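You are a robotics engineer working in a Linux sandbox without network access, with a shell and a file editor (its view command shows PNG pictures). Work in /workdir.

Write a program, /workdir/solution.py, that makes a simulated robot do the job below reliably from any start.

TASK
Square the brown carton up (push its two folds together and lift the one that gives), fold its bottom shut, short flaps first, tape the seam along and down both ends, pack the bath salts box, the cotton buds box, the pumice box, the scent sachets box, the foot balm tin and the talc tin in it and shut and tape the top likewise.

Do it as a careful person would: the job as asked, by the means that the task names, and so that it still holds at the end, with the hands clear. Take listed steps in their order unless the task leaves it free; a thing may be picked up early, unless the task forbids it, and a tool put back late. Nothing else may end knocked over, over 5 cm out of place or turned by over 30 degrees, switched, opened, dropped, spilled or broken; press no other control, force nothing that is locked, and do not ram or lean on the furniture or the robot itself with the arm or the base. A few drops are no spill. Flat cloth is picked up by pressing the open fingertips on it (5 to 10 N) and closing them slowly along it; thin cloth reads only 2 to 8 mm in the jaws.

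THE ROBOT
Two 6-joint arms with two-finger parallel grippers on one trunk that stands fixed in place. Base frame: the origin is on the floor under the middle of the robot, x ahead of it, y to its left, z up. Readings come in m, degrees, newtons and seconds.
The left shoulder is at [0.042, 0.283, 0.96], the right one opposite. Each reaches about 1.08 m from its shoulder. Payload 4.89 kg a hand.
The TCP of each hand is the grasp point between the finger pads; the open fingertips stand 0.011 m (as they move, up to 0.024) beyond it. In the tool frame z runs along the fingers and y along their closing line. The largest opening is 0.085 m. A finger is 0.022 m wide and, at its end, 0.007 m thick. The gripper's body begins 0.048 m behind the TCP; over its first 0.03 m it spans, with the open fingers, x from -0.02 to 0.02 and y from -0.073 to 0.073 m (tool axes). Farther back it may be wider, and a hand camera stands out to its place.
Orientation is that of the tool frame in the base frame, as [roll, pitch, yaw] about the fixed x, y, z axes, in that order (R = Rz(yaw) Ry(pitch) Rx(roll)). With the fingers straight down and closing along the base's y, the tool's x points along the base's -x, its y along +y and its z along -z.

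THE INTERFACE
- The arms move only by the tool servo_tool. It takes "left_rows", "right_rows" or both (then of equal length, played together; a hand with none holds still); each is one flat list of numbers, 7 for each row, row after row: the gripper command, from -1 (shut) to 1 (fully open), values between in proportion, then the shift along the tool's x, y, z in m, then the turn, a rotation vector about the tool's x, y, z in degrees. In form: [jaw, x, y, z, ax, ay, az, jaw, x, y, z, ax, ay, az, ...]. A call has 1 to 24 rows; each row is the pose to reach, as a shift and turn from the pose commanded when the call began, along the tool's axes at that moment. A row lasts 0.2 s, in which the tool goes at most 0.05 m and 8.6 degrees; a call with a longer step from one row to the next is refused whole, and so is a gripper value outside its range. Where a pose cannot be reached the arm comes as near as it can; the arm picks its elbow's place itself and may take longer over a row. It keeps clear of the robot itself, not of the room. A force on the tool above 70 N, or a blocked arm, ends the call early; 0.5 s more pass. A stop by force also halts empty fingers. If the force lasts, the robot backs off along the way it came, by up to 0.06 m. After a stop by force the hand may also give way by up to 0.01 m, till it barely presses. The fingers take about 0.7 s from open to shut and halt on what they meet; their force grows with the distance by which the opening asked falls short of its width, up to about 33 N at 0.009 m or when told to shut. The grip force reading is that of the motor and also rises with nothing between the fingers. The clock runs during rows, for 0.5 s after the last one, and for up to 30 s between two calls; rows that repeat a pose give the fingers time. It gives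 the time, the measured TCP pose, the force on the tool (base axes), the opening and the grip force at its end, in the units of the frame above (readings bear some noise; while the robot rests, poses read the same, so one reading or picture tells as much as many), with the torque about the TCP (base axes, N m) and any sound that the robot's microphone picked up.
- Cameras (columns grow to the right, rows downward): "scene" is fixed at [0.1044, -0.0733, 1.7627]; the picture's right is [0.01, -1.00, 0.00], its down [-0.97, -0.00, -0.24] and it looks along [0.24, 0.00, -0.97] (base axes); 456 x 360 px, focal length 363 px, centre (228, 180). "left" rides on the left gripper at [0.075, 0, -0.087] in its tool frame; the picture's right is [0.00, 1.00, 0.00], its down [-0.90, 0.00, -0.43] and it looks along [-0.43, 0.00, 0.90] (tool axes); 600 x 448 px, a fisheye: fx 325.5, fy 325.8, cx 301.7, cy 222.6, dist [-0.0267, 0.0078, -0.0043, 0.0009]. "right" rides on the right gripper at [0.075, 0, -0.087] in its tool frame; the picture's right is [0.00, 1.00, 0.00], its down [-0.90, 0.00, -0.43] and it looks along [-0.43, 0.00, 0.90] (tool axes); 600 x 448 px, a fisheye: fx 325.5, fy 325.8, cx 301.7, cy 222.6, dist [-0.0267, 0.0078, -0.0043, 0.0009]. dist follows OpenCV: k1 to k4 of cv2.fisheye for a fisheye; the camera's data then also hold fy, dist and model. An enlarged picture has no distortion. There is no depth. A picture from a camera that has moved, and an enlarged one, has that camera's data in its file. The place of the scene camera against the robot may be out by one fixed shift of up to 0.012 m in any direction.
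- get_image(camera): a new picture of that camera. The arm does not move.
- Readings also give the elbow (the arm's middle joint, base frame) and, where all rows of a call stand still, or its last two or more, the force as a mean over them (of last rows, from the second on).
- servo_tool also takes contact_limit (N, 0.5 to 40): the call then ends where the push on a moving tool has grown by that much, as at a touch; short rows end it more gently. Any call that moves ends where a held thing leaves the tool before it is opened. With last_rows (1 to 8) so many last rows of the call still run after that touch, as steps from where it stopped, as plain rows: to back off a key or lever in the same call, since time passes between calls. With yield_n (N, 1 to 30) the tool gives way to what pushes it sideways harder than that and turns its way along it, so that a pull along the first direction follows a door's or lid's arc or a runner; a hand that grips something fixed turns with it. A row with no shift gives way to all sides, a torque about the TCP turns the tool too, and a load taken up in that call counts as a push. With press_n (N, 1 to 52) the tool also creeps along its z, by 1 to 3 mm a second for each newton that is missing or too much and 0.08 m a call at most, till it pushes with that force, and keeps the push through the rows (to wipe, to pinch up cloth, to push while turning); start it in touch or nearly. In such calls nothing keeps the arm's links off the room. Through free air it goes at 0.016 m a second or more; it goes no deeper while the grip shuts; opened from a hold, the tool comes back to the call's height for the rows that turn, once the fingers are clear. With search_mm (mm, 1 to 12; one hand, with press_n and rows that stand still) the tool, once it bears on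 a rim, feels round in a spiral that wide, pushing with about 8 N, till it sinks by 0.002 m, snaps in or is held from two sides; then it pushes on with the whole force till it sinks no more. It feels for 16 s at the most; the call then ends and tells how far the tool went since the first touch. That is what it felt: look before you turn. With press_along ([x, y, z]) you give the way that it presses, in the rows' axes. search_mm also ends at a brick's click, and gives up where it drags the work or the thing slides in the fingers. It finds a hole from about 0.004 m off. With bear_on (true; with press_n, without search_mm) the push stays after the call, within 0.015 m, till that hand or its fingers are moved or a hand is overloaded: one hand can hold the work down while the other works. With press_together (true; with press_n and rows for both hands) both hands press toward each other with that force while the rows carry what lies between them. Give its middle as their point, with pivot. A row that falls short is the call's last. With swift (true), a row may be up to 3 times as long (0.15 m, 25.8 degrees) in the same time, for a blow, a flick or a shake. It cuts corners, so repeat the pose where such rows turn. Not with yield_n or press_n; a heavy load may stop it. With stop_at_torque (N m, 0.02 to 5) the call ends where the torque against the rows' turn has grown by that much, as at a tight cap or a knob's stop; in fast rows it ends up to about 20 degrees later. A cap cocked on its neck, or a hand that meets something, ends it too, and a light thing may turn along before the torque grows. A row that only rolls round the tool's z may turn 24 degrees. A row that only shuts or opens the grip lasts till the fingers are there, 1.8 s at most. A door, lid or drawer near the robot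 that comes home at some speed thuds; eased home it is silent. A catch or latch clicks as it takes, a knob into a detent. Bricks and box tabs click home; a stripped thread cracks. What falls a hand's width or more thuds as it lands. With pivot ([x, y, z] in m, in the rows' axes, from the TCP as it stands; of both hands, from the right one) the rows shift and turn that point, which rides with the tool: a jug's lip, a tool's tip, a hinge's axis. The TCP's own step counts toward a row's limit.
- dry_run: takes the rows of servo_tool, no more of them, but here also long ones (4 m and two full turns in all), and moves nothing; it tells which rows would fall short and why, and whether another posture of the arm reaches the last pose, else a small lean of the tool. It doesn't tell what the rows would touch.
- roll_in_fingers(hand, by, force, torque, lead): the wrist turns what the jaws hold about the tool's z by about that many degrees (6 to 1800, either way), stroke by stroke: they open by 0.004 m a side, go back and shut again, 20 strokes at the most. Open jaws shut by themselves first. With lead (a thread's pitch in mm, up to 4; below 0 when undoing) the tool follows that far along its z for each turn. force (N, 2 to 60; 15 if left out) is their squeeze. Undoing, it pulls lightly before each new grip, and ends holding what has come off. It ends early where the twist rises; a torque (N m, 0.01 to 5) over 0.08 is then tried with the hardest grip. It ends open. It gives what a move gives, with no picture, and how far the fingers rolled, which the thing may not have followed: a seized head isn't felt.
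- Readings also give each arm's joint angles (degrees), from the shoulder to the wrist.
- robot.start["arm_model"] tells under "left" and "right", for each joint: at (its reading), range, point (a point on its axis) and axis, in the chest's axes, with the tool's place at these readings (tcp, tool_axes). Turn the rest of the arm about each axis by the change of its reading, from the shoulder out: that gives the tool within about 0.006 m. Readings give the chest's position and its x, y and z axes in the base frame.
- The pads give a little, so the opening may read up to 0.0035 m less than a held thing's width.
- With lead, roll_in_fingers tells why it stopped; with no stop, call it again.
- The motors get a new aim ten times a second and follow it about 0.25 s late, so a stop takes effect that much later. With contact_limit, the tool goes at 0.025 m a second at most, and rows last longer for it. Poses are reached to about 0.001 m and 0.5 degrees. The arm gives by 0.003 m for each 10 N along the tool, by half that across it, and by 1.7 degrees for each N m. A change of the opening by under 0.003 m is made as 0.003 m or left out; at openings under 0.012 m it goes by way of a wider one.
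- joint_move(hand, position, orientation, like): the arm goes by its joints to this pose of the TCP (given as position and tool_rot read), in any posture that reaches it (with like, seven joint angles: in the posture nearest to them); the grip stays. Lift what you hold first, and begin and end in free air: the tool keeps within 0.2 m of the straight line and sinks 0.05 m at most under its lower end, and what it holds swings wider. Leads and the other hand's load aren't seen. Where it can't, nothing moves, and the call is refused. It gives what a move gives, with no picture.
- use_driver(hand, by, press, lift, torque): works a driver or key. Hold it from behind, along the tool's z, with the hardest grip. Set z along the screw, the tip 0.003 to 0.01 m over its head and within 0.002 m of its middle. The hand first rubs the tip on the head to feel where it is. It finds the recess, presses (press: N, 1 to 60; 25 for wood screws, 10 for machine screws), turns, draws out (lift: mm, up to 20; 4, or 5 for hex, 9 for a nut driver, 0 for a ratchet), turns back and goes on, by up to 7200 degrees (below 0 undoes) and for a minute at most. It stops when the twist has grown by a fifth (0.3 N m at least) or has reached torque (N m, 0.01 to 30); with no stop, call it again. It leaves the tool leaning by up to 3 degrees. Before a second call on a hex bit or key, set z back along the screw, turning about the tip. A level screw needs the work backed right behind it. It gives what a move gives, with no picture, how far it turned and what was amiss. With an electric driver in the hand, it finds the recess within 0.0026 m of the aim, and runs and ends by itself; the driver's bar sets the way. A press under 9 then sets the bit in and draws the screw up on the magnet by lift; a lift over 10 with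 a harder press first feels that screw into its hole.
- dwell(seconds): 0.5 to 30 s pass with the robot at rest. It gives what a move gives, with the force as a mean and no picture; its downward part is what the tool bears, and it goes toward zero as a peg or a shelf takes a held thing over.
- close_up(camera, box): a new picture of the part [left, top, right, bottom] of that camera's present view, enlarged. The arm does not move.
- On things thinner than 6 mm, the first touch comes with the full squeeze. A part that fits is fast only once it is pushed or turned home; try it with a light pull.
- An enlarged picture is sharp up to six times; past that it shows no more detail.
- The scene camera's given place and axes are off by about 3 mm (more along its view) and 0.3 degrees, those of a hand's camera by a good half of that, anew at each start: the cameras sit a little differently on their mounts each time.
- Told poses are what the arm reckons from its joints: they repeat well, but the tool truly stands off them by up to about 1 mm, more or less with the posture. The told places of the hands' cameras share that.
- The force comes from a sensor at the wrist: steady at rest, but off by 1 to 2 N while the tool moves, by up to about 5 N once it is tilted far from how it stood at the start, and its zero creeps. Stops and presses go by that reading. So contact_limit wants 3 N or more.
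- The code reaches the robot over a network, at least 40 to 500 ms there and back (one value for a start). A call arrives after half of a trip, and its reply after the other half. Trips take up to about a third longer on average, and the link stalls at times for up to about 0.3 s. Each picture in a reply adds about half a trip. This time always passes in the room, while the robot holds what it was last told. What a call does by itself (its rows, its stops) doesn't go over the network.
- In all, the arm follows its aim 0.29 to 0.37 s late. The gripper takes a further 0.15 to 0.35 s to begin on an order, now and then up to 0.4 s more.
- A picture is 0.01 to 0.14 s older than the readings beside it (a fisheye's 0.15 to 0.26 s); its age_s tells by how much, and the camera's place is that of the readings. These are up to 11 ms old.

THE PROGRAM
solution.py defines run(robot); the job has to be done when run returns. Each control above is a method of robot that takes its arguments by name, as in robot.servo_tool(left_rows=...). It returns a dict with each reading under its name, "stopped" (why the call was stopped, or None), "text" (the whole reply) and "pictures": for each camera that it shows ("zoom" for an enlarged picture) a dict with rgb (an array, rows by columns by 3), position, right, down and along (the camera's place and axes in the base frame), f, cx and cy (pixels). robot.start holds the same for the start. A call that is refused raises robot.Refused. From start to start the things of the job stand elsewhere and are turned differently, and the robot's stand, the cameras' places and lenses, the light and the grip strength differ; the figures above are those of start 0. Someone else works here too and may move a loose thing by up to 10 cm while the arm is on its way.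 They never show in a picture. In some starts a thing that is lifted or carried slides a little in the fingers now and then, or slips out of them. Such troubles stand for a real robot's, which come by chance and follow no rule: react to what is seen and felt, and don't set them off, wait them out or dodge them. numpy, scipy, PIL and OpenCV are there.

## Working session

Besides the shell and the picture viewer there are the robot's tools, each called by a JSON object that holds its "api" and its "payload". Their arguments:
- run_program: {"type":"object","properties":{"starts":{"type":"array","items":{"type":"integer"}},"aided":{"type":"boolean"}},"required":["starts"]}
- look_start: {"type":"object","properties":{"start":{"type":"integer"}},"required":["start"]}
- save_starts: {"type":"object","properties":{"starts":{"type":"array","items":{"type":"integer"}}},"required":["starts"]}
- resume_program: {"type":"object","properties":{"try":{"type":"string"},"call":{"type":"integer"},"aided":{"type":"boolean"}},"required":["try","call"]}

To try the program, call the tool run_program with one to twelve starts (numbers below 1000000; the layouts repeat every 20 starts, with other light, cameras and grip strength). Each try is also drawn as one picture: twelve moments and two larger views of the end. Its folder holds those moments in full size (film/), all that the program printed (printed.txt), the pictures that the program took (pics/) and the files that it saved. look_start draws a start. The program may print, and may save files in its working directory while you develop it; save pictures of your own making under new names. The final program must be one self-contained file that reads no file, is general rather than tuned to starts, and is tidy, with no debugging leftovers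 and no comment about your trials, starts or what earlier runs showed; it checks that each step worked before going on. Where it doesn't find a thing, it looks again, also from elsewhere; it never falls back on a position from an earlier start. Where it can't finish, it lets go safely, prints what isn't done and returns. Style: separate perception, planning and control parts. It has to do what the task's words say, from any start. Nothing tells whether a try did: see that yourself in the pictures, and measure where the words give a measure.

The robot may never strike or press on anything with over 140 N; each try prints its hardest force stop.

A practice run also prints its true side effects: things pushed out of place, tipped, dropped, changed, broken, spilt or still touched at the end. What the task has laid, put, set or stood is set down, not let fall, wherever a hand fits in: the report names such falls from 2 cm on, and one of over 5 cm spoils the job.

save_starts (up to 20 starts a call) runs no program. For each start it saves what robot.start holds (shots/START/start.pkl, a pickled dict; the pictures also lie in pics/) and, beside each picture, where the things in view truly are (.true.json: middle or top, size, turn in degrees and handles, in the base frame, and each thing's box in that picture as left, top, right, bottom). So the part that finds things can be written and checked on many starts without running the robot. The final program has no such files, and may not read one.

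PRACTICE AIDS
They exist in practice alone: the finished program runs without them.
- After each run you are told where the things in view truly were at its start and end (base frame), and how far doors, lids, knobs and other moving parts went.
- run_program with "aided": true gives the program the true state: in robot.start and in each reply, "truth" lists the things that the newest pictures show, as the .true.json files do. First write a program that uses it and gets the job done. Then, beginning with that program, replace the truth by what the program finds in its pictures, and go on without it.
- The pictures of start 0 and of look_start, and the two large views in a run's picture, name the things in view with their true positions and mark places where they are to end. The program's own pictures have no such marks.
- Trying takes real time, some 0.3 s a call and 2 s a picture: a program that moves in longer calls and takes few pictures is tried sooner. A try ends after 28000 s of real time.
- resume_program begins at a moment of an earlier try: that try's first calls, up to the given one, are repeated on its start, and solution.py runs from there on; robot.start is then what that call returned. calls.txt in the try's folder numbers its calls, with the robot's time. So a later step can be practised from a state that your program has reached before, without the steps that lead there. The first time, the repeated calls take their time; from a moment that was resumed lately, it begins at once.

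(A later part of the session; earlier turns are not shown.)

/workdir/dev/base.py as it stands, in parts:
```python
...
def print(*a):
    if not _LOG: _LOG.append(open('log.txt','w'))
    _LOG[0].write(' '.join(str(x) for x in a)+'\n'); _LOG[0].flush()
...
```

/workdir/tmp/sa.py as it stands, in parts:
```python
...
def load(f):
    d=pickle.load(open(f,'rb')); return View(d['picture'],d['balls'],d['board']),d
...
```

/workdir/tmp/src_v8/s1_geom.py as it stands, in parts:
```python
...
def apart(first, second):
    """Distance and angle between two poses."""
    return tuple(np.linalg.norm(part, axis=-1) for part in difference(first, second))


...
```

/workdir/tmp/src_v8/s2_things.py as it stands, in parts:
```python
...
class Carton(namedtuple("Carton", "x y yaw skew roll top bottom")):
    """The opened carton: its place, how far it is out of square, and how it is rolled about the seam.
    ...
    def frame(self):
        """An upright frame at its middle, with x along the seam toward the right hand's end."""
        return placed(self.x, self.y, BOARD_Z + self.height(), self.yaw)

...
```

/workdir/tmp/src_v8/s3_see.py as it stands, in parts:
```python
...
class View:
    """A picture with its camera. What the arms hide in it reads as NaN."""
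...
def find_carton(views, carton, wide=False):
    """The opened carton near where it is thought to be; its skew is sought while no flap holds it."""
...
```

```bash
cd /workdir && cat src/s8_job.py | sed -n 1,330p
```

```text
# ======================================================================================
# Control: looking
# ======================================================================================

CARTON, TRIES = "carton", 3
MOVED = 0.014   # shift from which a thing counts as moved


class Scene:
    """What is known of the things, and the looking that keeps it up to date."""

    def __init__(self, rig):
        self.rig, self.board, self.carton = rig, None, None
        self.doubts = []        # the states in which the carton was before moves whose outcome is not yet seen
        self.frames = {}        # of the rigid things that lie on the board
        self.places = {}        # where they lay at first
        self.camera_error = 0 * Z       # of the scene camera's place

    def boxes(self, *without):
        if self.board is None:
            return [Box(pose((0.8, 0, BOARD_Z)), np.array([0.6, 1.0, 0.28]))]
        boxes = [box for name, frame in self.frames.items() if name not in without for box in rigid_boxes(name, frame)]
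        if self.carton and CARTON not in without:
            boxes += [carton.box() for carton in (self.carton, *self.doubts)]
        return behind(self.board, self.places.values()) + boxes

    def nearer_hand(self, frame):
        return "left" if (np.linalg.inv(self.board) @ frame)[1, 3] > 0 else "right"

    def expect(self, carton):
        self.carton, self.doubts = carton, self.doubts + [self.carton]

    def view(self, camera):
        view = self.rig.view(camera, self.board)
        view.origin -= self.camera_error * (camera == "scene")
        return view

    def look(self, targets, distance, used, facing=None):
        """Pictures of a point for each hand, from directions that are not yet in used."""
        goals = dict.fromkeys(HANDS, PARKED)
        for hand, target in targets.items():
            other = Arm(OTHER[hand], goals[OTHER[hand]][None], MOST_OPEN)
            face = facing[hand] if facing else Z
            goals[hand], sight = viewpoint(hand, self.rig.joints(hand), target, face, distance, used, self.boxes(), other)
            used.append(sight)
        self.rig.travel(goals, self.boxes(), dict.fromkeys(targets, MOST_OPEN))
        return [self.view(hand) for hand in targets]

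    def survey(self):
        """Find the board and everything on it."""
        self.rig.play([{hand: moved(key, max(0.0, 1.12 - key.tool[2, 3]) * Z) for hand, key in self.rig.aim.items()}])
        self.rig.travel(dict.fromkeys(HANDS, PARKED), self.boxes())
        overview = self.rig.view("scene", None)
        flat = search_flat([overview], pose((0.6, 0.1, BOARD_Z)), (0.45, 0.65)).thing
        self.board = find_board([overview], flat).thing
        overview.balance(self.board)
        self.frames[FLAT] = flat
        views = self.scan([])
        self.board = find_rigid(views, BOARD_FACES, DARK, around(self.board, acrosses=(-0.08, -0.04, 0, 0.04, 0.08))).thing
        for name in RIGID:
            found = search(self.sifted(views, name), self.board, name)
            self.frames[name] = found.thing
            if found.support < SURE:
                self.locate(name)
        self.places = dict(self.frames)
        error = flat[:3, 3] - self.frames[FLAT][:3, 3]
        self.camera_error = error * (np.linalg.norm(error) < 0.025)

    def scan(self, used):
        """Pictures of both halves of the board."""
        ends = {hand: apply(self.board, [0.27 * SIDE[hand] * Y])[0] for hand in HANDS}
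        return self.look(ends, 0.42, used) + self.look(ends, 0.42, used)

    def inspect(self, name, frame, used):
        """Look closely for a rigid thing at a likely place. Gives the pictures, if it is found."""
        target = frame[:3, 3]
        if name == FLAT:
            views = self.look(dict.fromkeys(HANDS, target), 0.42, used)
        else:
            hand = self.nearer_hand(frame)
            views = self.look({hand: target}, 0.36, used) + self.look({hand: target}, 0.36, used)
        found = self.seek(name, views, True)
        if found.support < SURE:
            return None
        self.frames[name] = giving_fold_ahead(views, found.thing) if name == FLAT else found.thing
        return views

    def locate(self, name):
        """Find a rigid thing where it was last seen, or else anywhere on the board."""
        used = []
        for attempt in range(TRIES):
            likely = self.seek(name, self.scan(used), True).thing if attempt else self.frames[name]
            views = self.inspect(name, likely, used[-2:])
            if views:
                return self.review(views)
        raise Setback(f"the {name} is not to be seen")

    def sifted(self, views, name):
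        """The pictures without the other things, which could hide this one or be taken for it."""
        faces = [apply(frame, block) for other, frame in self.frames.items() if other != name for block in RIGID[other].blocks]
        faces += [self.carton.faces()] if self.carton else []
        return [view.without(np.concatenate(faces)) for view in views] if name != FLAT else views

    def near(self, name, views):
        frame = self.frames[name]
        return find_rigid(self.sifted(views, name), rigid_faces(name, frame), RIGID[name].colour, [frame])

    def seek(self, name, views, fallen=False):
        return max(self.near(name, views), search(self.sifted(views, name), self.board, name, fallen), key=lambda found: found.merit)

    def review(self, views):
        """Have a close look at any thing that seems in some pictures to have been moved."""
        for name in [name for name in self.frames if name != FLAT]:
            near = self.near(name, views)
            found = self.seek(name, views) if near.merit < 0 else near
            if found.support > CERTAIN and found.merit > 0.15 and apart(self.frames[name], found.thing)[0] > MOVED:
                self.inspect(name, found.thing, [])

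    def confirm(self, name, camera):
        """Check that a thing still lies there; a hand that hovers over it refines its place."""
        found = self.near(name, [self.view(camera)])
        if found.support < SURE or apart(self.frames[name], found.thing)[0] > MOVED:
            return False
        if camera in HANDS:
            self.frames[name] = found.thing
        return True

    def locate_carton(self):
        """Find the opened carton, which is as expected or else still as it was before. Gives the pictures."""
        used = []
        for wide in (False, True, True):
            views = self.look(dict.fromkeys(HANDS, self.carton.frame()[:3, 3]), 0.42 + 0.06 * wide, used)
            found = find_carton(views, self.carton, wide)
            found = max([found._replace(merit=found.merit + 0.7)] + [find_carton(views, carton, wide) for carton in self.doubts],
                        key=lambda found: found.merit)
            if found.support > SURE:
                self.carton, self.doubts = found.thing, []
                self.review(views)
                return views
        raise Setback("the carton is not to be seen as it should be")

    def confirm_carton(self):
        """Check, with the hands about to touch it, that the carton still stands there."""
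        found = find_carton([self.view(camera) for camera in ("scene", *HANDS)], self.carton)
        if found.support < SURE / 2 or apart(self.carton.frame(), found.thing.frame())[0] > MOVED:
            raise Setback("the carton has moved")

    def taped(self, views):
        """Whether the tape is seen on the seam and on both ends, in some pictures or in new ones."""
        mouth, used = self.carton.mouth(), []
        ends = {hand: -SIDE[hand] * mouth[:3, 0] for hand in HANDS}
        for _ in range(2):
            views = views + self.look({hand: mouth[:3, 3] + 0.07 * end for hand, end in ends.items()}, 0.34, used, ends)
            if min(tape_seen(views, self.carton)) > 0.8:
                return True
        return False


# ======================================================================================
# Control: the job
# ======================================================================================

CLASP_FORCE, HOLD_FORCE, WALL_FORCE, TOP_FORCE = 15.0, 24.0, 5.0, 6.5
DRAG_FORCE = {FLAT: 7.0, GUN: 15.0}
AJAR = 48       # long flaps that were pressed shut and let go
Held = namedtuple("Held", "name hand put_back")


class Job:
    def __init__(self, robot):
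        self.rig = Rig(robot)
        self.scene = Scene(self.rig)
        self.gun_grip = self.gauge = self.held = None
        self.homes = {}         # where the gun belongs, till it is seen to be back there
        self.fallen = None      # what has slipped out of the fingers, till it is found and set right
        self.packed = []

    def run(self):
        scene = self.scene
        steps = [("find the things", self.survey), ("square the carton up", self.square),
                 ("turn its bottom up", lambda: self.turn(180, self.closing_steps())),
                 ("fold the bottom's short flaps", self.fold_short_flaps), ("fold the bottom's long flaps", self.fold_long_flaps),
                 ("tape the bottom", self.tape), ("put the tape gun back", lambda: self.set_right(GUN)),
                 ("turn the carton upright", lambda: self.turn(0, [self.packing_step()] + self.closing_steps())),
                 *[("pack the goods", self.pack_one)] * len(GOODS),
                 ("fold the top's short flaps", self.fold_short_flaps), ("fold the top's long flaps", self.fold_long_flaps),
                 ("tape the top", self.tape), ("put the tape gun back", lambda: self.set_right(GUN))]
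        for index, (_, step) in enumerate(steps):
            trouble = self.attempt(step)
            if trouble:
                print(f"Stopped: {trouble}. Not done: " + "; ".join(dict(steps[index:])) + ".")
                print("Not packed: " + (", ".join(self.waiting()) or "nothing") + ".")
                break
        self.attempt(lambda: self.rig.travel(dict.fromkeys(HANDS, PARKED), scene.boxes()))

    def attempt(self, step):
        """Do a step, getting clear and looking anew after each setback. Gives the last trouble, if it failed."""
        trouble = None
        for _ in range(TRIES + 1):
            try:
                self.empty_hands()
                if trouble and self.scene.carton:
                    self.scene.locate_carton()
                if self.fallen:
                    self.set_right(self.fallen)
                return step()
            except (Setback, self.rig.robot.Refused) as setback:
                trouble = str(setback)
                self.get_clear()
        return trouble

    def get_clear(self):
        """Take the hands off the work: first the one that holds something, while the other may keep the carton down."""
        rig = self.rig
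        rig.settle(*HANDS)
        for hand in sorted(HANDS, key=lambda hand: rig.loads[hand] is None) * 3:
            balls = rig.arm(hand).balls[:, 17:]
            if min(box_gap(balls, self.scene.boxes()), level_room(balls)) < ENOUGH:
                shift = 0.08 * Z if rig.loads[hand] is not None else 0.05 * (Z - rig.tool(hand)[:3, 2])
                with suppress(Setback, rig.robot.Refused):
                    rig.back_off(hand, shift * rig.free_share(hand, shift))

    def empty_hands(self):
        """Put back what a hand holds; if it has slipped out, expect it under the hand."""
        held = self.held
        if held and self.rig.holds(held.hand):
            held.put_back()
        elif held:
            self.fallen = held.name
            self.scene.frames[held.name] = pose((*self.rig.tool(held.hand)[:2, 3], BOARD_Z)) @ RIGID[held.name].rests[0]
            self.let_go(MOST_OPEN)

    def set_right(self, name):
        """Find a thing and bring it to lie as it should, the gun where it was taken from."""
        scene, self.fallen = self.scene, name
        for _ in range(2 * TRIES):
            scene.locate(name)
            frame = scene.frames[name]
            if upright(frame) and np.less(apart(self.homes.get(name, frame), frame), (0.03, 18)).all():
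                self.fallen = None
                self.homes.pop(name, None)
                return
            if name == GUN and self.make_gun_room():
                self.take_gun()
                self.empty_hands()
            elif upright(frame):
                options = gun_options(self.gun_grip, frame)[:4]
                self.drag(GUN, plan_slide(frame, np.concatenate(GUN_BLOCKS), options, scene.board, scene.boxes(GUN)))
            else:
                self.tip_over(name, frame)
        raise Setback(f"the {name} does not come to lie as it should")

    def tip_over(self, name, frame):
        rig, scene, hand = self.rig, self.scene, self.scene.nearer_hand(frame)
        landed = apply(tipping(name, frame, 90) @ frame, np.concatenate(RIGID[name].blocks))
        shift = plan_slide(pose(), landed, tipping_options(name, frame, hand), scene.board, scene.boxes(name))
        option = self.pick_option(pose(), tipping_options(name, frame, hand, shift), name)
        _, beside, pinch, tip, let_go, leave = self.approach(option, pose())
        if rig.play(beside, step=0.01, touch=6) or rig.play(pinch, rest=4) or rig.play(tip, step=0.01, touch=20):
            raise Setback(f"something is in the way at the {name}")
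        rig.play(let_go, rest=3)
        rig.play(leave, step=0.01)

    # ---- Common moves

    def pick_option(self, frame, options, *handled, own=None):
        """The best option, given that the hands may come near the things that are handled."""
        option, room = choose(frame, options, self.scene.boxes(*handled), own)
        if room <= 0:
            raise Setback("the arms have no room")
        return option

    def approach(self, option, frame):
        """Travel to an option's first row, with an idle hand out of the way. Gives its phases in the base frame."""
        openings = {hand: key.opening for hand, key in option.phases[0][0].items()}
        self.rig.travel({**dict.fromkeys(HANDS, PARKED), **first_joints(option, frame)}, self.scene.boxes(), openings, self.scene.board)
        return [within(frame, phase) for phase in option.phases]

    def come_beside(self, rows):
        if self.rig.play(rows, step=0.005, rest=2, touch=8):
            raise Setback("something is in the way beside the carton")
        self.scene.confirm_carton()

    def forces(self):
        return {hand: self.rig.force(hand) for hand in HANDS}

    def squeeze(self, free):
        """How hard the hands push toward each other, given what they read in free air."""
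        inward = unit(self.rig.tool("right")[:3, 3] - self.rig.tool("left")[:3, 3])
        return np.mean([SIDE[hand] * (free[hand] - self.rig.force(hand)) @ inward for hand in HANDS])

    def take_up(self, name, hand, load, put_back):
        del self.scene.frames[name]
        self.held = Held(name, hand, put_back)
        self.rig.loads[hand], self.rig.on_edge = load, name == GUN

    def let_go(self, opening):
        hand, self.held = self.held.hand, None
        self.rig.loads[hand], self.rig.on_edge = None, False
        self.rig.grip(hand, opening)

    def put_down(self, opening, rise):
        """Lower what is held till it is felt to stand, let go and rise."""
        rig, hand = self.rig, self.held.hand
        rig.play([{hand: moved(rig.aim[hand], -2 * HOVER * Z)}], step=0.002, touch=3.5)
        self.let_go(opening)
        rig.play([{hand: moved(rig.aim[hand], rise * Z)}], step=0.02)

    # ---- What the coming steps need

    def deepest_fold(self):
        """How far the short flaps can be bent in, so that they spring back no more than need be."""
        return 112 if self.packed else 142

    def closing_steps(self):
        boxes = self.scene.boxes(CARTON, *(GOODS if self.scene.carton.bottom[1] else ()))
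        return [Step(MOUTH, [[short_flaps_option(0, self.deepest_fold())]], boxes), Step(MOUTH, [LONG_FLAPS_OPTIONS], boxes),
                Step(MOUTH @ STROKE, taping_parts(self.gun_grip), boxes, self.gun_step().spaces)]

    def gun_places(self):
        return [self.scene.frames[GUN], *self.homes.values()]

    def gun_step(self):
        spaces = [box for place in self.gun_places() for box in (gun_hand_space(place), *rigid_boxes(GUN, place))]
        return Step(pose(), [], [], spaces)

    def waiting(self):
        return [name for name in GOODS if name not in self.packed]

    def packing_step(self):
```

```bash
cd /workdir && cat src/s8_job.py | sed -n 330,650p
```

```text
    def packing_step(self):
        waiting = self.waiting()
        elbow_room = [Box(box.frame, box.half + (0.08, 0.08, 0)) for name in waiting for box in rigid_boxes(name, self.scene.frames[name])]
        parts = [place_options(name, "right", self.packed + waiting[:index]) for index, name in enumerate(waiting)]
        return Step(pose(), parts, self.scene.boxes(CARTON), elbow_room)

    def turning_step(self, carton, sense):
        end = carton._replace(roll=carton.roll + sense)
        parts = [[carry_option(carton, end, {hand: style}) for style in clasp_styles(carton, sense, hand)] for hand in HANDS]
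        return Step(np.linalg.inv(carton.frame()), parts, self.scene.boxes(CARTON))

    def make_way(self, steps):
        """Shift the carton if the first of the coming steps lacks room where it stands."""
        carton, scene = self.scene.carton, self.scene
        room = step_room([carton], steps[0])[0]
        if room < ENOUGH:
            _, place, styles = plan_carry(carton, carton, steps, scene.board, scene.boxes(CARTON), max(0.0, room + 0.003))
            if place:
                self.carry(place, styles)

    # ---- The steps

    def survey(self):
        self.scene.survey()
        self.fit_gun_grip(FLAT)

    def square(self):
        rig, scene = self.rig, self.scene
        if scene.carton:
            return
        for _ in range(TRIES):
            scene.locate(FLAT)
            flat = scene.frames[FLAT]
            gives_left = (np.linalg.inv(scene.board) @ flat)[1, 0] > 0
            option = squaring_option(HANDS if gives_left else HANDS[::-1])
            shift = plan_slide(flat, FLAT_FACES, [option], scene.board, scene.boxes(FLAT))
            if np.abs(shift).max() < 0.005 or choose(flat, [option], scene.boxes(FLAT))[1] >= ENOUGH:
                break
            self.drag(FLAT, shift)
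        else:
            scene.locate(FLAT)
            flat = scene.frames[FLAT]
        _, beside, push, lift, lower, leave = self.approach(self.pick_option(flat, [option], FLAT), flat)
        if rig.play(beside, step=0.005, rest=2, touch=6) or not scene.confirm(FLAT, "scene"):
            raise Setback("the flat carton has moved")
        free = self.forces()
        rig.play(push, step=0.005, rest=2)
        if self.squeeze(free) < 3:
            raise Setback("the folds are not between the hands")
        rig.play(lift + lower)
        middle = apply(flat, [0.047 * X])[0]
        scene.carton = Carton(*middle[:2], yaw_of(flat) + 180 * gives_left, 22, -90 if gives_left else 90, (0, 0), (0, 0))
        del scene.frames[FLAT]
        rig.play(leave, step=0.012)
        try:
            scene.locate_carton()
        except Setback:
            scene.carton, scene.frames[FLAT] = None, flat
            raise

    def drag(self, name, shift):
        rig, frame = self.rig, self.scene.frames[name]
        option = self.pick_option(frame, drag_options(name, shift), name)
        _, [touch], _, _ = self.approach(option, frame)
        hand, = option.bends
        free = rig.force(hand)
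        rig.play([raised(touch, 0.008)], step=0.015)
        if not rig.play([raised(touch, -0.008)], step=0.002, touch=4):
            raise Setback(f"the {name} is not felt")
        rig.bear(hand, DRAG_FORCE[name] + free[2])
        rig.play([{hand: moved(rig.aim[hand], frame[:3, :3] @ shift)}], step=0.006, rest=1)
        self.scene.frames[name] = frame @ pose(shift)
        rig.back_off(hand, 0.04 * Z)

    def turn(self, roll, steps):
        """Roll the carton about its seam, a quarter at a time, toward a place that suits the coming steps."""
        scene = self.scene
        for _ in range(4):
            carton = scene.carton
            missing = (roll - carton.roll) % 360
            if not missing:
                return
            senses, plans = {90: (90,), 180: (90, -90), 270: (-90,)}[missing], []
            for sense in senses:
                end = carton._replace(roll=carton.roll + sense)
                coming = [self.turning_step(end, sense)] if missing == 180 else steps
                plans.append(plan_carry(carton, end, coming, scene.board, scene.boxes(CARTON)))
            _, place, styles = max(plans, key=lambda plan: plan[0])
            if place:
                self.carry(place, styles)
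            else:
                self.make_way([self.turning_step(carton, senses[0])])
        raise Setback("there is no room to turn the carton, or it does not stay turned")

    def carry(self, end, styles):
        rig, scene, start = self.rig, self.scene, self.scene.carton
        count = int(max(abs(end.roll - start.roll) / 5, *np.divide(apart(start.frame(), end.frame()), (0.012, 4)))) + 1
        self.come_beside(self.approach(carry_option(start, end, styles), pose())[1])
        free, squeeze = self.forces(), 0.002
        for _ in range(7):
            _, _, hold, carry, lower, let_go, leave = carry_option(start, end, styles, squeeze, count).phases
            rig.play(hold, step=0.005, rest=2)
            missing = CLASP_FORCE - self.squeeze(free)
            if abs(missing) < 3:
                break
            squeeze += 0.0002 * missing
        else:
            raise Setback("the carton is not between the hands")
        scene.expect(end)
        rig.play(carry)
        rig.play(lower, step=0.002)
        rig.play(let_go, step=0.006)
        rig.play(leave)
        scene.locate_carton()

    def fold_short_flaps(self):
        rig, scene = self.rig, self.scene
        self.make_way(self.closing_steps())
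        carton, deepest = scene.carton, self.deepest_fold()
        option = short_flaps_option(-carton.skew if carton.roll % 360 else carton.skew, deepest)
        _, beside, fold, leave = self.approach(self.pick_option(carton.mouth(), [option], CARTON), carton.mouth())
        self.come_beside(beside)
        if rig.play(fold, touch=30):
            raise Setback("the short flaps jam")
        scene.expect(carton.folded(deepest * SPRING_BACK, 0)._replace(skew=0))
        rig.play(leave)
        scene.locate_carton()
        if not scene.carton.upper()[0]:
            raise Setback("the short flaps stand up again")

    def fold_long_flaps(self):
        rig, scene = self.rig, self.scene
        self.make_way(self.closing_steps()[1:])
        carton = scene.carton
        option = self.pick_option(carton.mouth(), LONG_FLAPS_OPTIONS, CARTON, own=solid(MOUTH))
        _, keep, pinch, fold, cross, push, let_go, press, _ = self.approach(option, carton.mouth())
        scene.confirm_carton()
        if rig.play(keep, step=0.012, touch=35):
            raise Setback("the short flaps do not go down")
        rig.play(pinch, rest=4)
        jammed = rig.play(fold, step=0.01, touch=30) or rig.play(cross, step=0.02, rest=2)
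        keeper, = press[0]
        free = rig.force(keeper)
        if jammed or rig.play(push, step=0.01, touch=30) or rig.play(let_go, step=0.02) or rig.play(press, step=0.01, touch=35):
            raise Setback("the long flaps jam")
        rig.bear(keeper, HOLD_FORCE + free[2])
        scene.expect(carton.folded(85, AJAR))
        rig.back_off(keeper, 0.08 * Z)
        scene.locate_carton()
        if not scene.carton.upper()[1]:
            raise Setback("the long flaps stand up again")

    def tape(self):
        scene = self.scene
        if scene.carton.upper()[1] < 90:
            self.set_right(GUN)
            self.fit_gun_grip(CARTON)
            self.make_way(self.closing_steps()[2:])
            frame = scene.carton.mouth() @ STROKE
            _, holders, braces = taping_parts(self.gun_grip)
            holder, brace = (self.pick_option(frame, options, CARTON, GUN, own=solid(MOUTH)) for options in (holders, braces))
            self.take_gun()
            self.lay_strip(frame, holder, brace)
            self.empty_hands()
        views = scene.locate_carton()
        if scene.carton.upper()[1] < 90 or not scene.taped(views):
            scene.carton = scene.carton.folded(85, AJAR)
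            raise Setback("the tape does not cover the seam and both ends")

    def fit_gun_grip(self, *without):
        self.gun_grip, room = plan_gun_grip(self.gun_places(), self.scene.boxes(GUN, *without))
        return room

    def make_gun_room(self):
        """Shift the carton if it is in the way; tells whether the hand can now take the gun."""
        self.make_way([self.gun_step()])
        return self.fit_gun_grip() > 0

    def take_gun(self):
        rig, scene = self.rig, self.scene
        option = self.pick_option(scene.frames[GUN], gun_options(self.gun_grip, scene.frames[GUN]), GUN)
        self.approach(option, scene.frames[GUN])
        if not scene.confirm(GUN, "left"):
            raise Setback("the gun has moved")
        place = scene.frames[GUN]
        _, at, tip, lifted = (within(place, phase) for phase in option.phases)
        rig.play([{"left": moved(at[0]["left"], 0.03 * place[:3, 2])}], step=0.02)
        if rig.play(at, step=0.005, touch=8):
            raise Setback("something is in the way at the gun's handle")
        rig.grip("left", 0.0)
        view = View(rig.picture("left"))
        self.gauge = Gauge(view, rig.tool("left") @ self.gun_grip)
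        if abs(rig.opening("left") - HANDLE_WIDTH) > 0.003 or self.gauge.slide(view)[0, 3] > MOVED:
            rig.grip("left", 0.055)
            raise Setback("the handle is not well in the fingers")
        home = self.homes.setdefault(GUN, place)
        self.take_up(GUN, "left", option.load, lambda: self.put_gun_down(filter(upright, (home, place))))
        rig.play(tip)
        rig.play(lifted, step=0.015)

    def gun_as_held(self):
        """The gun's frame in the hand, with any slide since it was taken."""
        return self.gun_grip @ self.gauge.slide(View(self.rig.picture("left")))

    def put_gun_down(self, places):
        """Lay the gun at the first of some places that the arm has room for."""
        rig, scene = self.rig, self.scene
        ways = [(place, *choose(place, gun_options(grip, place), scene.boxes()))
                for grip, place in product((self.gun_as_held(), self.gun_grip), places)]
        place, option, _ = max(ways, key=lambda way: min(way[2], 0.001))
        _, _, tip, lifted = option.phases
        tip = within(place, [raised(row, 0.003) for row in tip[::-1]])
        self.approach(option._replace(phases=[lifted]), place)
        rig.play(tip[:1], step=0.015)
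        rig.play(tip)
        self.put_down(0.055, 0.07)
        scene.frames[GUN] = place

    def hold_down(self, frame, key):
        """Bring the right hand down on the flaps and leave it pressing."""
        free = self.rig.force("right")
        if self.rig.play(within(frame, [{"right": key}]), step=0.012, touch=35):
            raise Setback("the flaps do not go down")
        self.rig.bear("right", HOLD_FORCE + free[2])

    def lay_strip(self, frame, holder, brace):
        """One strip, from low on the first end wall over the seam and down the other end wall."""
        rig, scene = self.rig, self.scene
        self.approach(holder, frame)
        roller = Roller(rig, frame, self.gun_as_held())
        if np.greater(apart(self.gun_grip, roller.in_hand), (0.02, 9)).any():
            raise Setback("the gun has slid too far in the fingers")
        scene.confirm_carton()
        self.hold_down(frame, holder.style)
        roller.land(FIRST_WALL[0], WALL_FORCE * X)
        roller.press(FIRST_WALL, WALL_FORCE * X)
        roller.go(FIRST_CORNER)
        roller.land(EARLY_SEAM[0], -TOP_FORCE * Z)
        roller.press(EARLY_SEAM, -TOP_FORCE * Z)
        rig.back_off("right", 0.06 * Z)
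        ready, shut = moved(brace.style, 0.05 * Z), scene.carton.folded(90, 90)
        rig.travel({"right": inverse("right", frame @ ready.tool, brace.bends["right"])},
                   scene.boxes(CARTON) + [shut.box()], {"right": ready.opening})
        self.hold_down(frame, brace.style)
        roller.press(LATE_SEAM, -TOP_FORCE * Z)
        roller.go(SECOND_CORNER[:1], rest=2)
        roller.in_hand = roller.in_hand @ pose(X * difference(roller.in_hand, self.gun_as_held())[0])
        roller.offset = roller.offset * X
        roller.go(SECOND_CORNER)
        roller.land(SECOND_WALL[0], -WALL_FORCE * X)
        roller.press(SECOND_WALL, -WALL_FORCE * X)
        roller.go(TEARING, touch=None)
        scene.expect(shut)
        rig.back_off("right", 0.05 * Z)

    def packing_plan(self, name):
        scene = self.scene
        return plan_packing(name, scene.frames[name], scene.carton, self.packed, scene.boxes(CARTON, name))

    def pack_one(self):
        """Pack the next good that the fingers have room to take."""
        rig, scene = self.rig, self.scene
        self.make_way([self.packing_step()])
        name = max(self.waiting(), key=lambda name: (min(self.packing_plan(name)[2], 0.004), abs(slot(name, self.packed).side)))
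        place, between = self.take_good(name), not slot(name, self.packed).side
        hand, = place.bends
        ready, low, over, _ = (moved(row[hand], opening=rig.aim[hand].opening) for [row] in self.approach(place, scene.carton.frame()))
        scene.confirm_carton()
        for shift in np.outer((0, 0.006, -0.006), scene.carton.frame()[:3, 0]):
            rig.play([{hand: moved(ready, shift + (rig.aim[hand].tool - ready.tool)[2, 3] * Z)}], step=0.005)
            rig.play([{hand: moved(low, shift)}], step=0.005, touch=5)
            short = (rig.aim[hand].tool - low.tool)[2, 3]
            if short < 0.005:
                break
            rig.back_off(hand, HOVER * Z)
        else:
            raise Setback(f"the {name} does not go down into the carton")
        rig.play([{hand: moved(over, shift * between + 3 * short * Z)}], step=0.003, touch=5)
        if not rig.holds(hand):
            raise Setback(f"the {name} has slipped out of the fingers")
        self.put_down(GOODS[name].size[1] + 0.008, (ready.tool - low.tool)[2, 3])
        self.packed.append(name)

    def take_good(self, name):
        """Pick a good up; gives the option for placing it."""
        rig, scene, (_, width, height) = self.rig, self.scene, GOODS[name].size
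        for _ in range(TRIES):
            pick, place, room = self.packing_plan(name)
            if room <= 0:
                raise Setback(f"there is no room to take the {name}")
            hand, = pick.bends
            self.approach(pick, scene.frames[name])
            if scene.confirm(name, hand):
                break
            self.set_right(name)
        else:
            raise Setback(f"the {name} does not stay in its place")
        home = scene.frames[name]
        ready, [at], _ = (within(home, phase) for phase in pick.phases)
        rig.play(ready + [raised(at, height)], step=0.02)
        if rig.play([at], step=0.005, touch=6):
            raise Setback(f"something is in the way at the {name}")
        rig.grip(hand, width - 0.004)
        if not rig.holds(hand):
            rig.grip(hand, at[hand].opening)
            raise Setback(f"the {name} is not in the fingers")

        def put_back():
            self.approach(pick, home)
            rig.play([{hand: moved(at[hand], HOVER * Z, rig.aim[hand].opening)}], step=0.005, touch=5)
            self.put_down(at[hand].opening, 0.07)
            scene.frames[name] = home

        self.take_up(name, hand, carried(np.linalg.inv(pick.style.tool), good_balls(name)), put_back)
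        rig.play([{hand: moved(rig.aim[hand], 0.07 * Z)}], step=0.015)
        return place


def run(robot):
    Job(robot).run()
```

```bash
cd /workdir && python3 - <<'E'
import cv2,pickle,numpy as np
ims=[]
for n in (27,34,35,40,41,42):
    d=pickle.load(open('runs/050_start46/v%04d.pkl'%n,'rb')); im=np.ascontiguousarray(d['picture']['rgb'][:,:,::-1]); im=cv2.resize(im,(600,448))
    cv2.putText(im,str(n),(5,15),0,0.5,(0,255,255),1); ims.append(im)
cv2.imwrite('tmp/m2.png',np.vstack([np.hstack(ims[i:i+3]) for i in range(0,6,3)]))
E
```

```text
(no output)
```

View /workdir/tmp/m2.png

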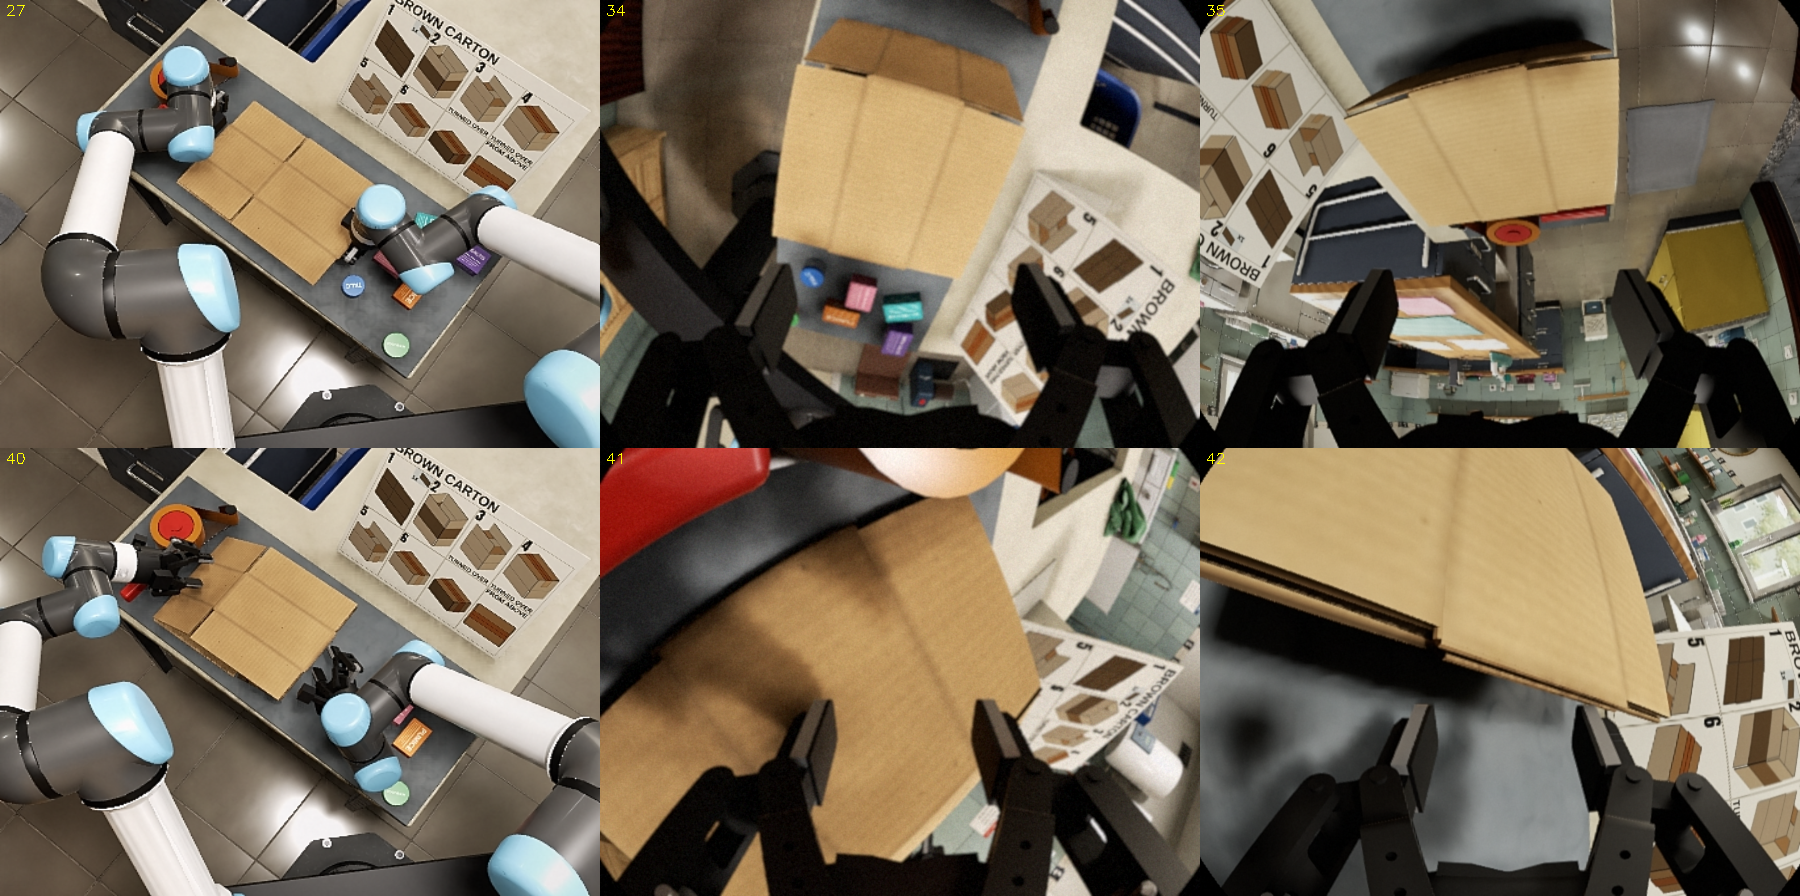

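```bash
cd /workdir && cat > tmp/cc.py <<'E'
import sys,glob,pickle,time,numpy as np
exec(''.join(open(f).read() for f in sorted(glob.glob('src/s[1-3]_*.py'))))
for d in sys.argv[1:]:
    fs=sorted(glob.glob('runs/%s/v*.pkl'%d)); group=[]
    st=sorted(glob.glob('runs/%s/state*.pkl'%d)); err=pickle.load(open(st[0],'rb'))[4][1]
    for f in fs:
        v=pickle.load(open(f,'rb'))
        if 'confirm_carton' not in v['who']: continue
        group.append(v)
        if len(group)<3: continue
        views=[View(g['picture'],g['balls'],g['board']) for g in group]; views[0].origin-=err
        c=Carton(*group[0]['carton']); t=time.time()
        a=find_carton(views,c); t1=time.time(); b=find_carton(views,c,True); t2=time.time()
        mv=lambda r: apart(c.frame(),r.thing.frame())[0]*1e3
        print(d,f[-8:-4],'%-22s'%v['who'].split('/confirm_c')[0][-22:],'roll %4d'%c.roll,'near sup %.2f merit %5.2f mv %3.0f | wide sup %.2f merit %5.2f mv %3.0f skew %.0f/%.0f (%.1f %.1fs)'%(a.support,a.merit,mv(a),b.support,b.merit,mv(b),b.thing.skew,c.skew,t1-t,t2-t1),flush=True)
        group=[]
E
export OMP_NUM_THREADS=1 OPENBLAS_NUM_THREADS=1; (timeout 500 python3 tmp/cc.py 050_start46 050_start47 050_start49 > tmp/c1.txt 2>&1 &  timeout 500 python3 tmp/cc.py 050_start43 050_start52 > tmp/c2.txt 2>&1; wait); cat tmp/c1.txt tmp/c2.txt
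```

```text
050_start46 0042 rn/carry/come_beside   roll  -90 near sup 0.31 merit -0.11 mv  13 | wide sup 0.77 merit  2.17 mv  36 skew 51/23 (0.1 0.6s)
050_start47 0045 rn/carry/come_beside   roll  -90 near sup 0.76 merit  2.44 mv   2 | wide sup 0.77 merit  2.52 mv   2 skew 24/25 (0.1 0.6s)
050_start47 0063 rt_flaps/come_beside   roll -180 near sup 0.88 merit  4.86 mv   2 | wide sup 0.89 merit  4.95 mv   2 skew 3/2 (0.1 0.7s)
050_start47 0073 fold_long_flaps        roll -180 near sup 0.73 merit  3.28 mv   2 | wide sup 0.74 merit  3.49 mv   2 skew 0/0 (0.1 0.6s)
050_start47 0100 ay/carry/come_beside   roll -180 near sup 0.84 merit  4.52 mv   3 | wide sup 0.84 merit  4.58 mv   3 skew 0/0 (0.1 0.6s)
050_start47 0125 tape/lay_strip         roll -180 near sup 0.75 merit  2.30 mv   1 | wide sup 0.76 merit  2.37 mv   1 skew 0/0 (0.1 0.5s)
050_start47 0192 rn/carry/come_beside   roll -180 near sup 0.79 merit  3.48 mv   2 | wide sup 0.80 merit  3.55 mv   2 skew 0/0 (0.1 0.6s)
050_start47 0206 rn/carry/come_beside   roll -270 near sup 0.75 merit  2.68 mv   7 | wide sup 0.76 merit  2.76 mv   7 skew 0/0 (0.1 0.5s)
050_start47 0228 pack_one               roll -360 near sup 0.84 merit  3.20 mv   8 | wide sup 0.84 merit  3.22 mv   7 skew 0/0 (0.1 0.5s)
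050_start47 0245 pack_one               roll -360 near sup 0.86 merit  3.19 mv   7 | wide sup 0.86 merit  3.28 mv   7 skew 0/0 (0.1 0.5s)
050_start47 0263 pack_one               roll -360 near sup 0.87 merit  3.21 mv   7 | wide sup 0.88 merit  3.30 mv   7 skew 0/0 (0.1 0.5s)
050_start47 0282 pack_one               roll -360 near sup 0.89 merit  3.70 mv   7 | wide sup 0.89 merit  3.76 mv   7 skew 0/0 (0.1 0.5s)
050_start47 0301 pack_one               roll -360 near sup 0.90 merit  3.89 mv   7 | wide sup 0.90 merit  3.86 mv   7 skew 0/0 (0.1 0.5s)
050_start47 0315 ay/carry/come_beside   roll -360 near sup 0.88 merit  3.25 mv   4 | wide sup 0.89 merit  3.26 mv   4 skew 0/0 (0.1 0.5s)
050_start47 0335 pack_one               roll -360 near sup 0.87 merit  3.00 mv   4 | wide sup 0.87 merit  3.02 mv   4 skew 0/0 (0.1 0.5s)
050_start47 0350 rt_flaps/come_beside   roll -360 near sup 0.86 merit  3.72 mv   2 | wide sup 0.86 merit  3.68 mv   2 skew 0/0 (0.1 0.6s)
050_start47 0363 fold_long_flaps        roll -360 near sup 0.86 merit  4.10 mv   1 | wide sup 0.86 merit  4.14 mv   1 skew 0/0 (0.1 0.5s)
050_start47 0388 ay/carry/come_beside   roll -360 near sup 0.86 merit  3.09 mv   2 | wide sup 0.89 merit  3.18 mv   2 skew 0/0 (0.1 0.5s)
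050_start47 0412 tape/lay_strip         roll -360 near sup 0.73 merit  2.04 mv   2 | wide sup 0.72 merit  2.01 mv   2 skew 0/0 (0.1 0.5s)
050_start49 0041 rn/carry/come_beside   roll  -90 near sup 0.70 merit  2.02 mv   1 | wide sup 0.68 merit  1.98 mv   1 skew 21/20 (0.1 0.6s)
050_start49 0059 rt_flaps/come_beside   roll -180 near sup 0.85 merit  3.61 mv   1 | wide sup 0.83 merit  3.54 mv   1 skew -0/1 (0.1 0.7s)
050_start49 0071 fold_long_flaps        roll -180 near sup 0.81 merit  4.16 mv   2 | wide sup 0.81 merit  4.14 mv   2 skew 0/0 (0.1 0.6s)
050_start49 0095 ay/carry/come_beside   roll -180 near sup 0.88 merit  2.83 mv   3 | wide sup 0.88 merit  2.86 mv   3 skew 0/0 (0.1 0.6s)
050_start49 0118 tape/lay_strip         roll -180 near sup 0.67 merit  1.33 mv   5 | wide sup 0.69 merit  1.39 mv   5 skew 0/0 (0.1 0.5s)
050_start49 0182 rn/carry/come_beside   roll -180 near sup 0.82 merit  3.17 mv   1 | wide sup 0.82 merit  3.17 mv   1 skew 0/0 (0.1 0.5s)
050_start49 0198 rn/carry/come_beside   roll  -90 near sup 0.82 merit  2.51 mv   2 | wide sup 0.84 merit  2.62 mv   2 skew 0/0 (0.1 0.5s)
050_start49 0217 pack_one               roll    0 near sup 0.86 merit  3.72 mv   4 | wide sup 0.86 merit  3.71 mv   4 skew 0/0 (0.1 0.5s)
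050_start49 0235 pack_one               roll    0 near sup 0.85 merit  3.48 mv   4 | wide sup 0.87 merit  3.63 mv   4 skew 0/0 (0.1 0.5s)
050_start49 0253 pack_one               roll    0 near sup 0.87 merit  3.83 mv   4 | wide sup 0.87 merit  3.85 mv   4 skew 0/0 (0.1 0.5s)
050_start49 0271 pack_one               roll    0 near sup 0.86 merit  3.57 mv   4 | wide sup 0.87 merit  3.64 mv   4 skew 0/0 (0.1 0.5s)
050_start49 0290 pack_one               roll    0 near sup 0.92 merit  3.99 mv   1 | wide sup 0.92 merit  3.99 mv   1 skew 0/0 (0.1 0.5s)
050_start49 0308 pack_one               roll    0 near sup 0.92 merit  4.22 mv   1 | wide sup 0.93 merit  4.27 mv   2 skew 0/0 (0.1 0.5s)
050_start49 0322 rt_flaps/come_beside   roll    0 near sup 0.86 merit  3.35 mv   2 | wide sup 0.87 merit  3.36 mv   2 skew 0/0 (0.1 0.5s)
050_start49 0335 fold_long_flaps        roll    0 near sup 0.83 merit  4.19 mv   1 | wide sup 0.83 merit  4.22 mv   1 skew 0/0 (0.1 0.5s)
050_start49 0361 ay/carry/come_beside   roll    0 near sup 0.87 merit  3.02 mv   2 | wide sup 0.91 merit  3.19 mv   1 skew 0/0 (0.1 0.5s)
050_start49 0386 tape/lay_strip         roll    0 near sup 0.86 merit  2.69 mv   2 | wide sup 0.86 merit  2.70 mv   2 skew 0/0 (0.1 0.5s)
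050_start43 0046 rn/carry/come_beside   roll   90 near sup 0.71 merit  1.66 mv   3 | wide sup 0.71 merit  1.64 mv   3 skew 24/23 (0.1 0.5s)
050_start43 0064 rt_flaps/come_beside   roll  180 near sup 0.82 merit  4.08 mv   3 | wide sup 0.85 merit  4.41 mv   3 skew 0/-0 (0.1 0.7s)
050_start43 0075 fold_long_flaps        roll  180 near sup 0.73 merit  4.01 mv   2 | wide sup 0.86 merit  4.67 mv   3 skew 0/0 (0.1 0.6s)
050_start43 0108 tape/lay_strip         roll  180 near sup 0.71 merit  1.93 mv   2 | wide sup 0.71 merit  1.94 mv   2 skew 0/0 (0.1 0.5s)
050_start43 0168 rn/carry/come_beside   roll  180 near sup 0.66 merit  2.50 mv   1 | wide sup 0.67 merit  2.57 mv   0 skew 0/0 (0.1 0.6s)
050_start43 0184 rn/carry/come_beside   roll  270 near sup 0.69 merit  2.07 mv   4 | wide sup 0.68 merit  2.03 mv   4 skew 0/0 (0.1 0.5s)
050_start43 0210 pack_one               roll  360 near sup 0.80 merit  2.38 mv   0 | wide sup 0.81 merit  2.42 mv   0 skew 0/0 (0.1 0.5s)
050_start43 0228 pack_one               roll  360 near sup 0.80 merit  2.71 mv   2 | wide sup 0.80 merit  2.72 mv   2 skew 0/0 (0.1 0.5s)
050_start43 0247 pack_one               roll  360 near sup 0.88 merit  2.75 mv   2 | wide sup 0.87 merit  2.91 mv   2 skew 0/0 (0.1 0.5s)
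050_start43 0266 pack_one               roll  360 near sup 0.90 merit  3.07 mv   2 | wide sup 0.91 merit  3.18 mv   2 skew 0/0 (0.1 0.5s)
050_start43 0285 pack_one               roll  360 near sup 0.79 merit  2.56 mv   2 | wide sup 0.78 merit  2.58 mv   2 skew 0/0 (0.1 0.5s)
050_start43 0303 pack_one               roll  360 near sup 0.85 merit  2.86 mv   2 | wide sup 0.87 merit  3.03 mv   3 skew 0/0 (0.1 0.5s)
050_start43 0317 rt_flaps/come_beside   roll  360 near sup 0.79 merit  3.06 mv   2 | wide sup 0.79 merit  3.18 mv   2 skew 0/0 (0.1 0.6s)
050_start43 0327 fold_long_flaps        roll  360 near sup 0.82 merit  4.08 mv   3 | wide sup 0.82 merit  4.15 mv   4 skew 0/0 (0.1 0.6s)
050_start43 0350 ay/carry/come_beside   roll  360 near sup 0.91 merit  3.33 mv   4 | wide sup 0.91 merit  3.36 mv   4 skew 0/0 (0.1 0.5s)
050_start43 0375 tape/lay_strip         roll  360 near sup 0.77 merit  2.29 mv   2 | wide sup 0.77 merit  2.30 mv   2 skew 0/0 (0.1 0.5s)
050_start52 0052 rn/carry/come_beside   roll  -90 near sup 0.80 merit  2.65 mv   3 | wide sup 0.79 merit  2.63 mv   3 skew 24/23 (0.1 0.6s)
050_start52 0067 rt_flaps/come_beside   roll -180 near sup 0.82 merit  3.79 mv   4 | wide sup 0.82 merit  3.87 mv   4 skew 2/1 (0.1 0.7s)
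050_start52 0077 fold_long_flaps        roll -180 near sup 0.83 merit  4.73 mv   2 | wide sup 0.85 merit  4.91 mv   2 skew 0/0 (0.1 0.6s)
050_start52 0104 ay/carry/come_beside   roll -180 near sup 0.84 merit  2.89 mv   2 | wide sup 0.83 merit  2.88 mv   2 skew 0/0 (0.1 0.6s)
050_start52 0129 tape/lay_strip         roll -180 near sup 0.75 merit  1.69 mv   3 | wide sup 0.77 merit  1.74 mv   2 skew 0/0 (0.1 0.5s)
050_start52 0190 rn/carry/come_beside   roll -180 near sup 0.89 merit  3.73 mv   1 | wide sup 0.89 merit  3.73 mv   1 skew 0/0 (0.1 0.6s)
050_start52 0204 rn/carry/come_beside   roll  -90 near sup 0.88 merit  2.64 mv   1 | wide sup 0.88 merit  2.69 mv   1 skew 0/0 (0.1 0.5s)
050_start52 0225 pack_one               roll    0 near sup 0.88 merit  3.77 mv   2 | wide sup 0.88 merit  3.90 mv   2 skew 0/0 (0.1 0.6s)
050_start52 0243 pack_one               roll    0 near sup 0.92 merit  4.63 mv   2 | wide sup 0.92 merit  4.67 mv   2 skew 0/0 (0.1 0.5s)
050_start52 0261 pack_one               roll    0 near sup 0.87 merit  4.26 mv   1 | wide sup 0.88 merit  4.34 mv   1 skew 0/0 (0.1 0.6s)
050_start52 0287 pack_one               roll    0 near sup 0.89 merit  3.65 mv   1 | wide sup 0.90 merit  3.70 mv   1 skew 0/0 (0.1 0.5s)
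050_start52 0304 pack_one               roll    0 near sup 0.84 merit  3.66 mv   2 | wide sup 0.86 merit  3.78 mv   2 skew 0/0 (0.1 0.5s)
050_start52 0322 pack_one               roll    0 near sup 0.88 merit  3.60 mv   1 | wide sup 0.92 merit  4.06 mv   1 skew 0/0 (0.1 0.6s)
050_start52 0335 rt_flaps/come_beside   roll    0 near sup 0.84 merit  3.33 mv   2 | wide sup 0.85 merit  3.36 mv   2 skew 0/0 (0.1 0.6s)
050_start52 0348 fold_long_flaps        roll    0 near sup 0.84 merit  4.35 mv   0 | wide sup 0.84 merit  4.39 mv   0 skew 0/0 (0.1 0.6s)
050_start52 0372 ay/carry/come_beside   roll    0 near sup 0.87 merit  3.09 mv   0 | wide sup 0.87 merit  3.12 mv   0 skew 0/0 (0.1 0.5s)
050_start52 0397 tape/lay_strip         roll    0 near sup 0.88 merit  2.72 mv   2 | wide sup 0.88 merit  2.72 mv   2 skew 0/0 (0.1 0.5s)
```

```bash
cd /workdir && cat > tmp/c3.py <<'E'
import sys,glob,pickle,time,numpy as np
exec(''.join(open(f).read() for f in sorted(glob.glob('src/s[1-3]_*.py'))))
ims=[]
for ns in ((34,35),(40,41,42),(51,52),(61,62)):
    group=[pickle.load(open('runs/050_start46/v%04d.pkl'%n,'rb')) for n in ns]
    views=[View(g['picture'],g['balls'],g['board']) for g in group]
    c=Carton(0.694,0.148,223.5,23,-90,(0,0),(0,0))
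    for sk in (15,23,35,45,55):
        b=find_carton(views,c._replace(skew=sk),True); print(ns,sk,'sup %.2f merit %.2f'%(b.support,b.merit),np.round(b.thing[:4],3))
E
python3 tmp/c3.py; python3 - <<'E'
import cv2,numpy as np
d='/workdir/runs/050_start46/film/'
ims=[cv2.imread(d+f) for f in ('06_94s.png','07_120s.png','08_139s.png','09_159s.png')]
print(ims[0].shape)
ims=[cv2.resize(i[:int(i.shape[0]*.8),int(i.shape[1]*.05):int(i.shape[1]*.8)],None,fx=2.2*456/i.shape[1],fy=2.2*456/i.shape[1],interpolation=cv2.INTER_CUBIC) for i in ims]
cv2.imwrite('/workdir/tmp/m2.png',np.vstack([np.hstack(ims[:2]),np.hstack(ims[2:])]))
E
```

```text
(34, 35) 15 sup 0.71 merit 2.01 [6.94000e-01 1.48000e-01 2.23422e+02 2.31740e+01]
(34, 35) 23 sup 0.72 merit 2.03 [6.94000e-01 1.48000e-01 2.23427e+02 2.31740e+01]
(34, 35) 35 sup 0.71 merit 2.00 [6.94000e-01 1.48000e-01 2.23424e+02 2.31560e+01]
(34, 35) 45 sup 0.71 merit 2.00 [6.94000e-01 1.48000e-01 2.23428e+02 2.31480e+01]
(34, 35) 55 sup 0.72 merit 2.04 [6.9400e-01 1.4800e-01 2.2344e+02 2.3184e+01]
(40, 41, 42) 15 sup 0.34 merit 0.08 [7.25000e-01 2.01000e-01 2.24838e+02 2.29260e+01]
(40, 41, 42) 23 sup 0.75 merit 2.06 [7.05000e-01 1.76000e-01 2.25419e+02 5.12010e+01]
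(40, 41, 42) 35 sup 0.76 merit 2.08 [7.05000e-01 1.76000e-01 2.24818e+02 5.11940e+01]
(40, 41, 42) 45 sup 0.75 merit 2.08 [7.05000e-01 1.76000e-01 2.24996e+02 5.11500e+01]
(40, 41, 42) 55 sup 0.76 merit 2.09 [7.05000e-01 1.76000e-01 2.25302e+02 5.11240e+01]
(51, 52) 15 sup 0.57 merit 1.46 [7.2700e-01 1.9700e-01 2.2570e+02 4.3061e+01]
(51, 52) 23 sup 0.55 merit 1.28 [7.29000e-01 1.98000e-01 2.25581e+02 3.92720e+01]
(51, 52) 35 sup 0.55 merit 1.26 [7.29000e-01 1.98000e-01 2.25568e+02 3.92520e+01]
(51, 52) 45 sup 0.59 merit 1.55 [7.27000e-01 1.97000e-01 2.25688e+02 4.31330e+01]
(51, 52) 55 sup 0.58 merit 1.51 [7.27000e-01 1.97000e-01 2.25705e+02 4.31060e+01]
(61, 62) 15 sup 0.79 merit 2.59 [7.2900e-01 1.9400e-01 2.2556e+02 4.5003e+01]
(61, 62) 23 sup 0.79 merit 2.58 [7.29000e-01 1.94000e-01 2.25511e+02 4.51260e+01]
(61, 62) 35 sup 0.79 merit 2.59 [7.29000e-01 1.94000e-01 2.25506e+02 4.50900e+01]
(61, 62) 45 sup 0.78 merit 2.57 [7.29000e-01 1.94000e-01 2.25497e+02 4.50800e+01]
(61, 62) 55 sup 0.79 merit 2.59 [7.29000e-01 1.94000e-01 2.25515e+02 4.51100e+01]
(400, 640, 3)
```

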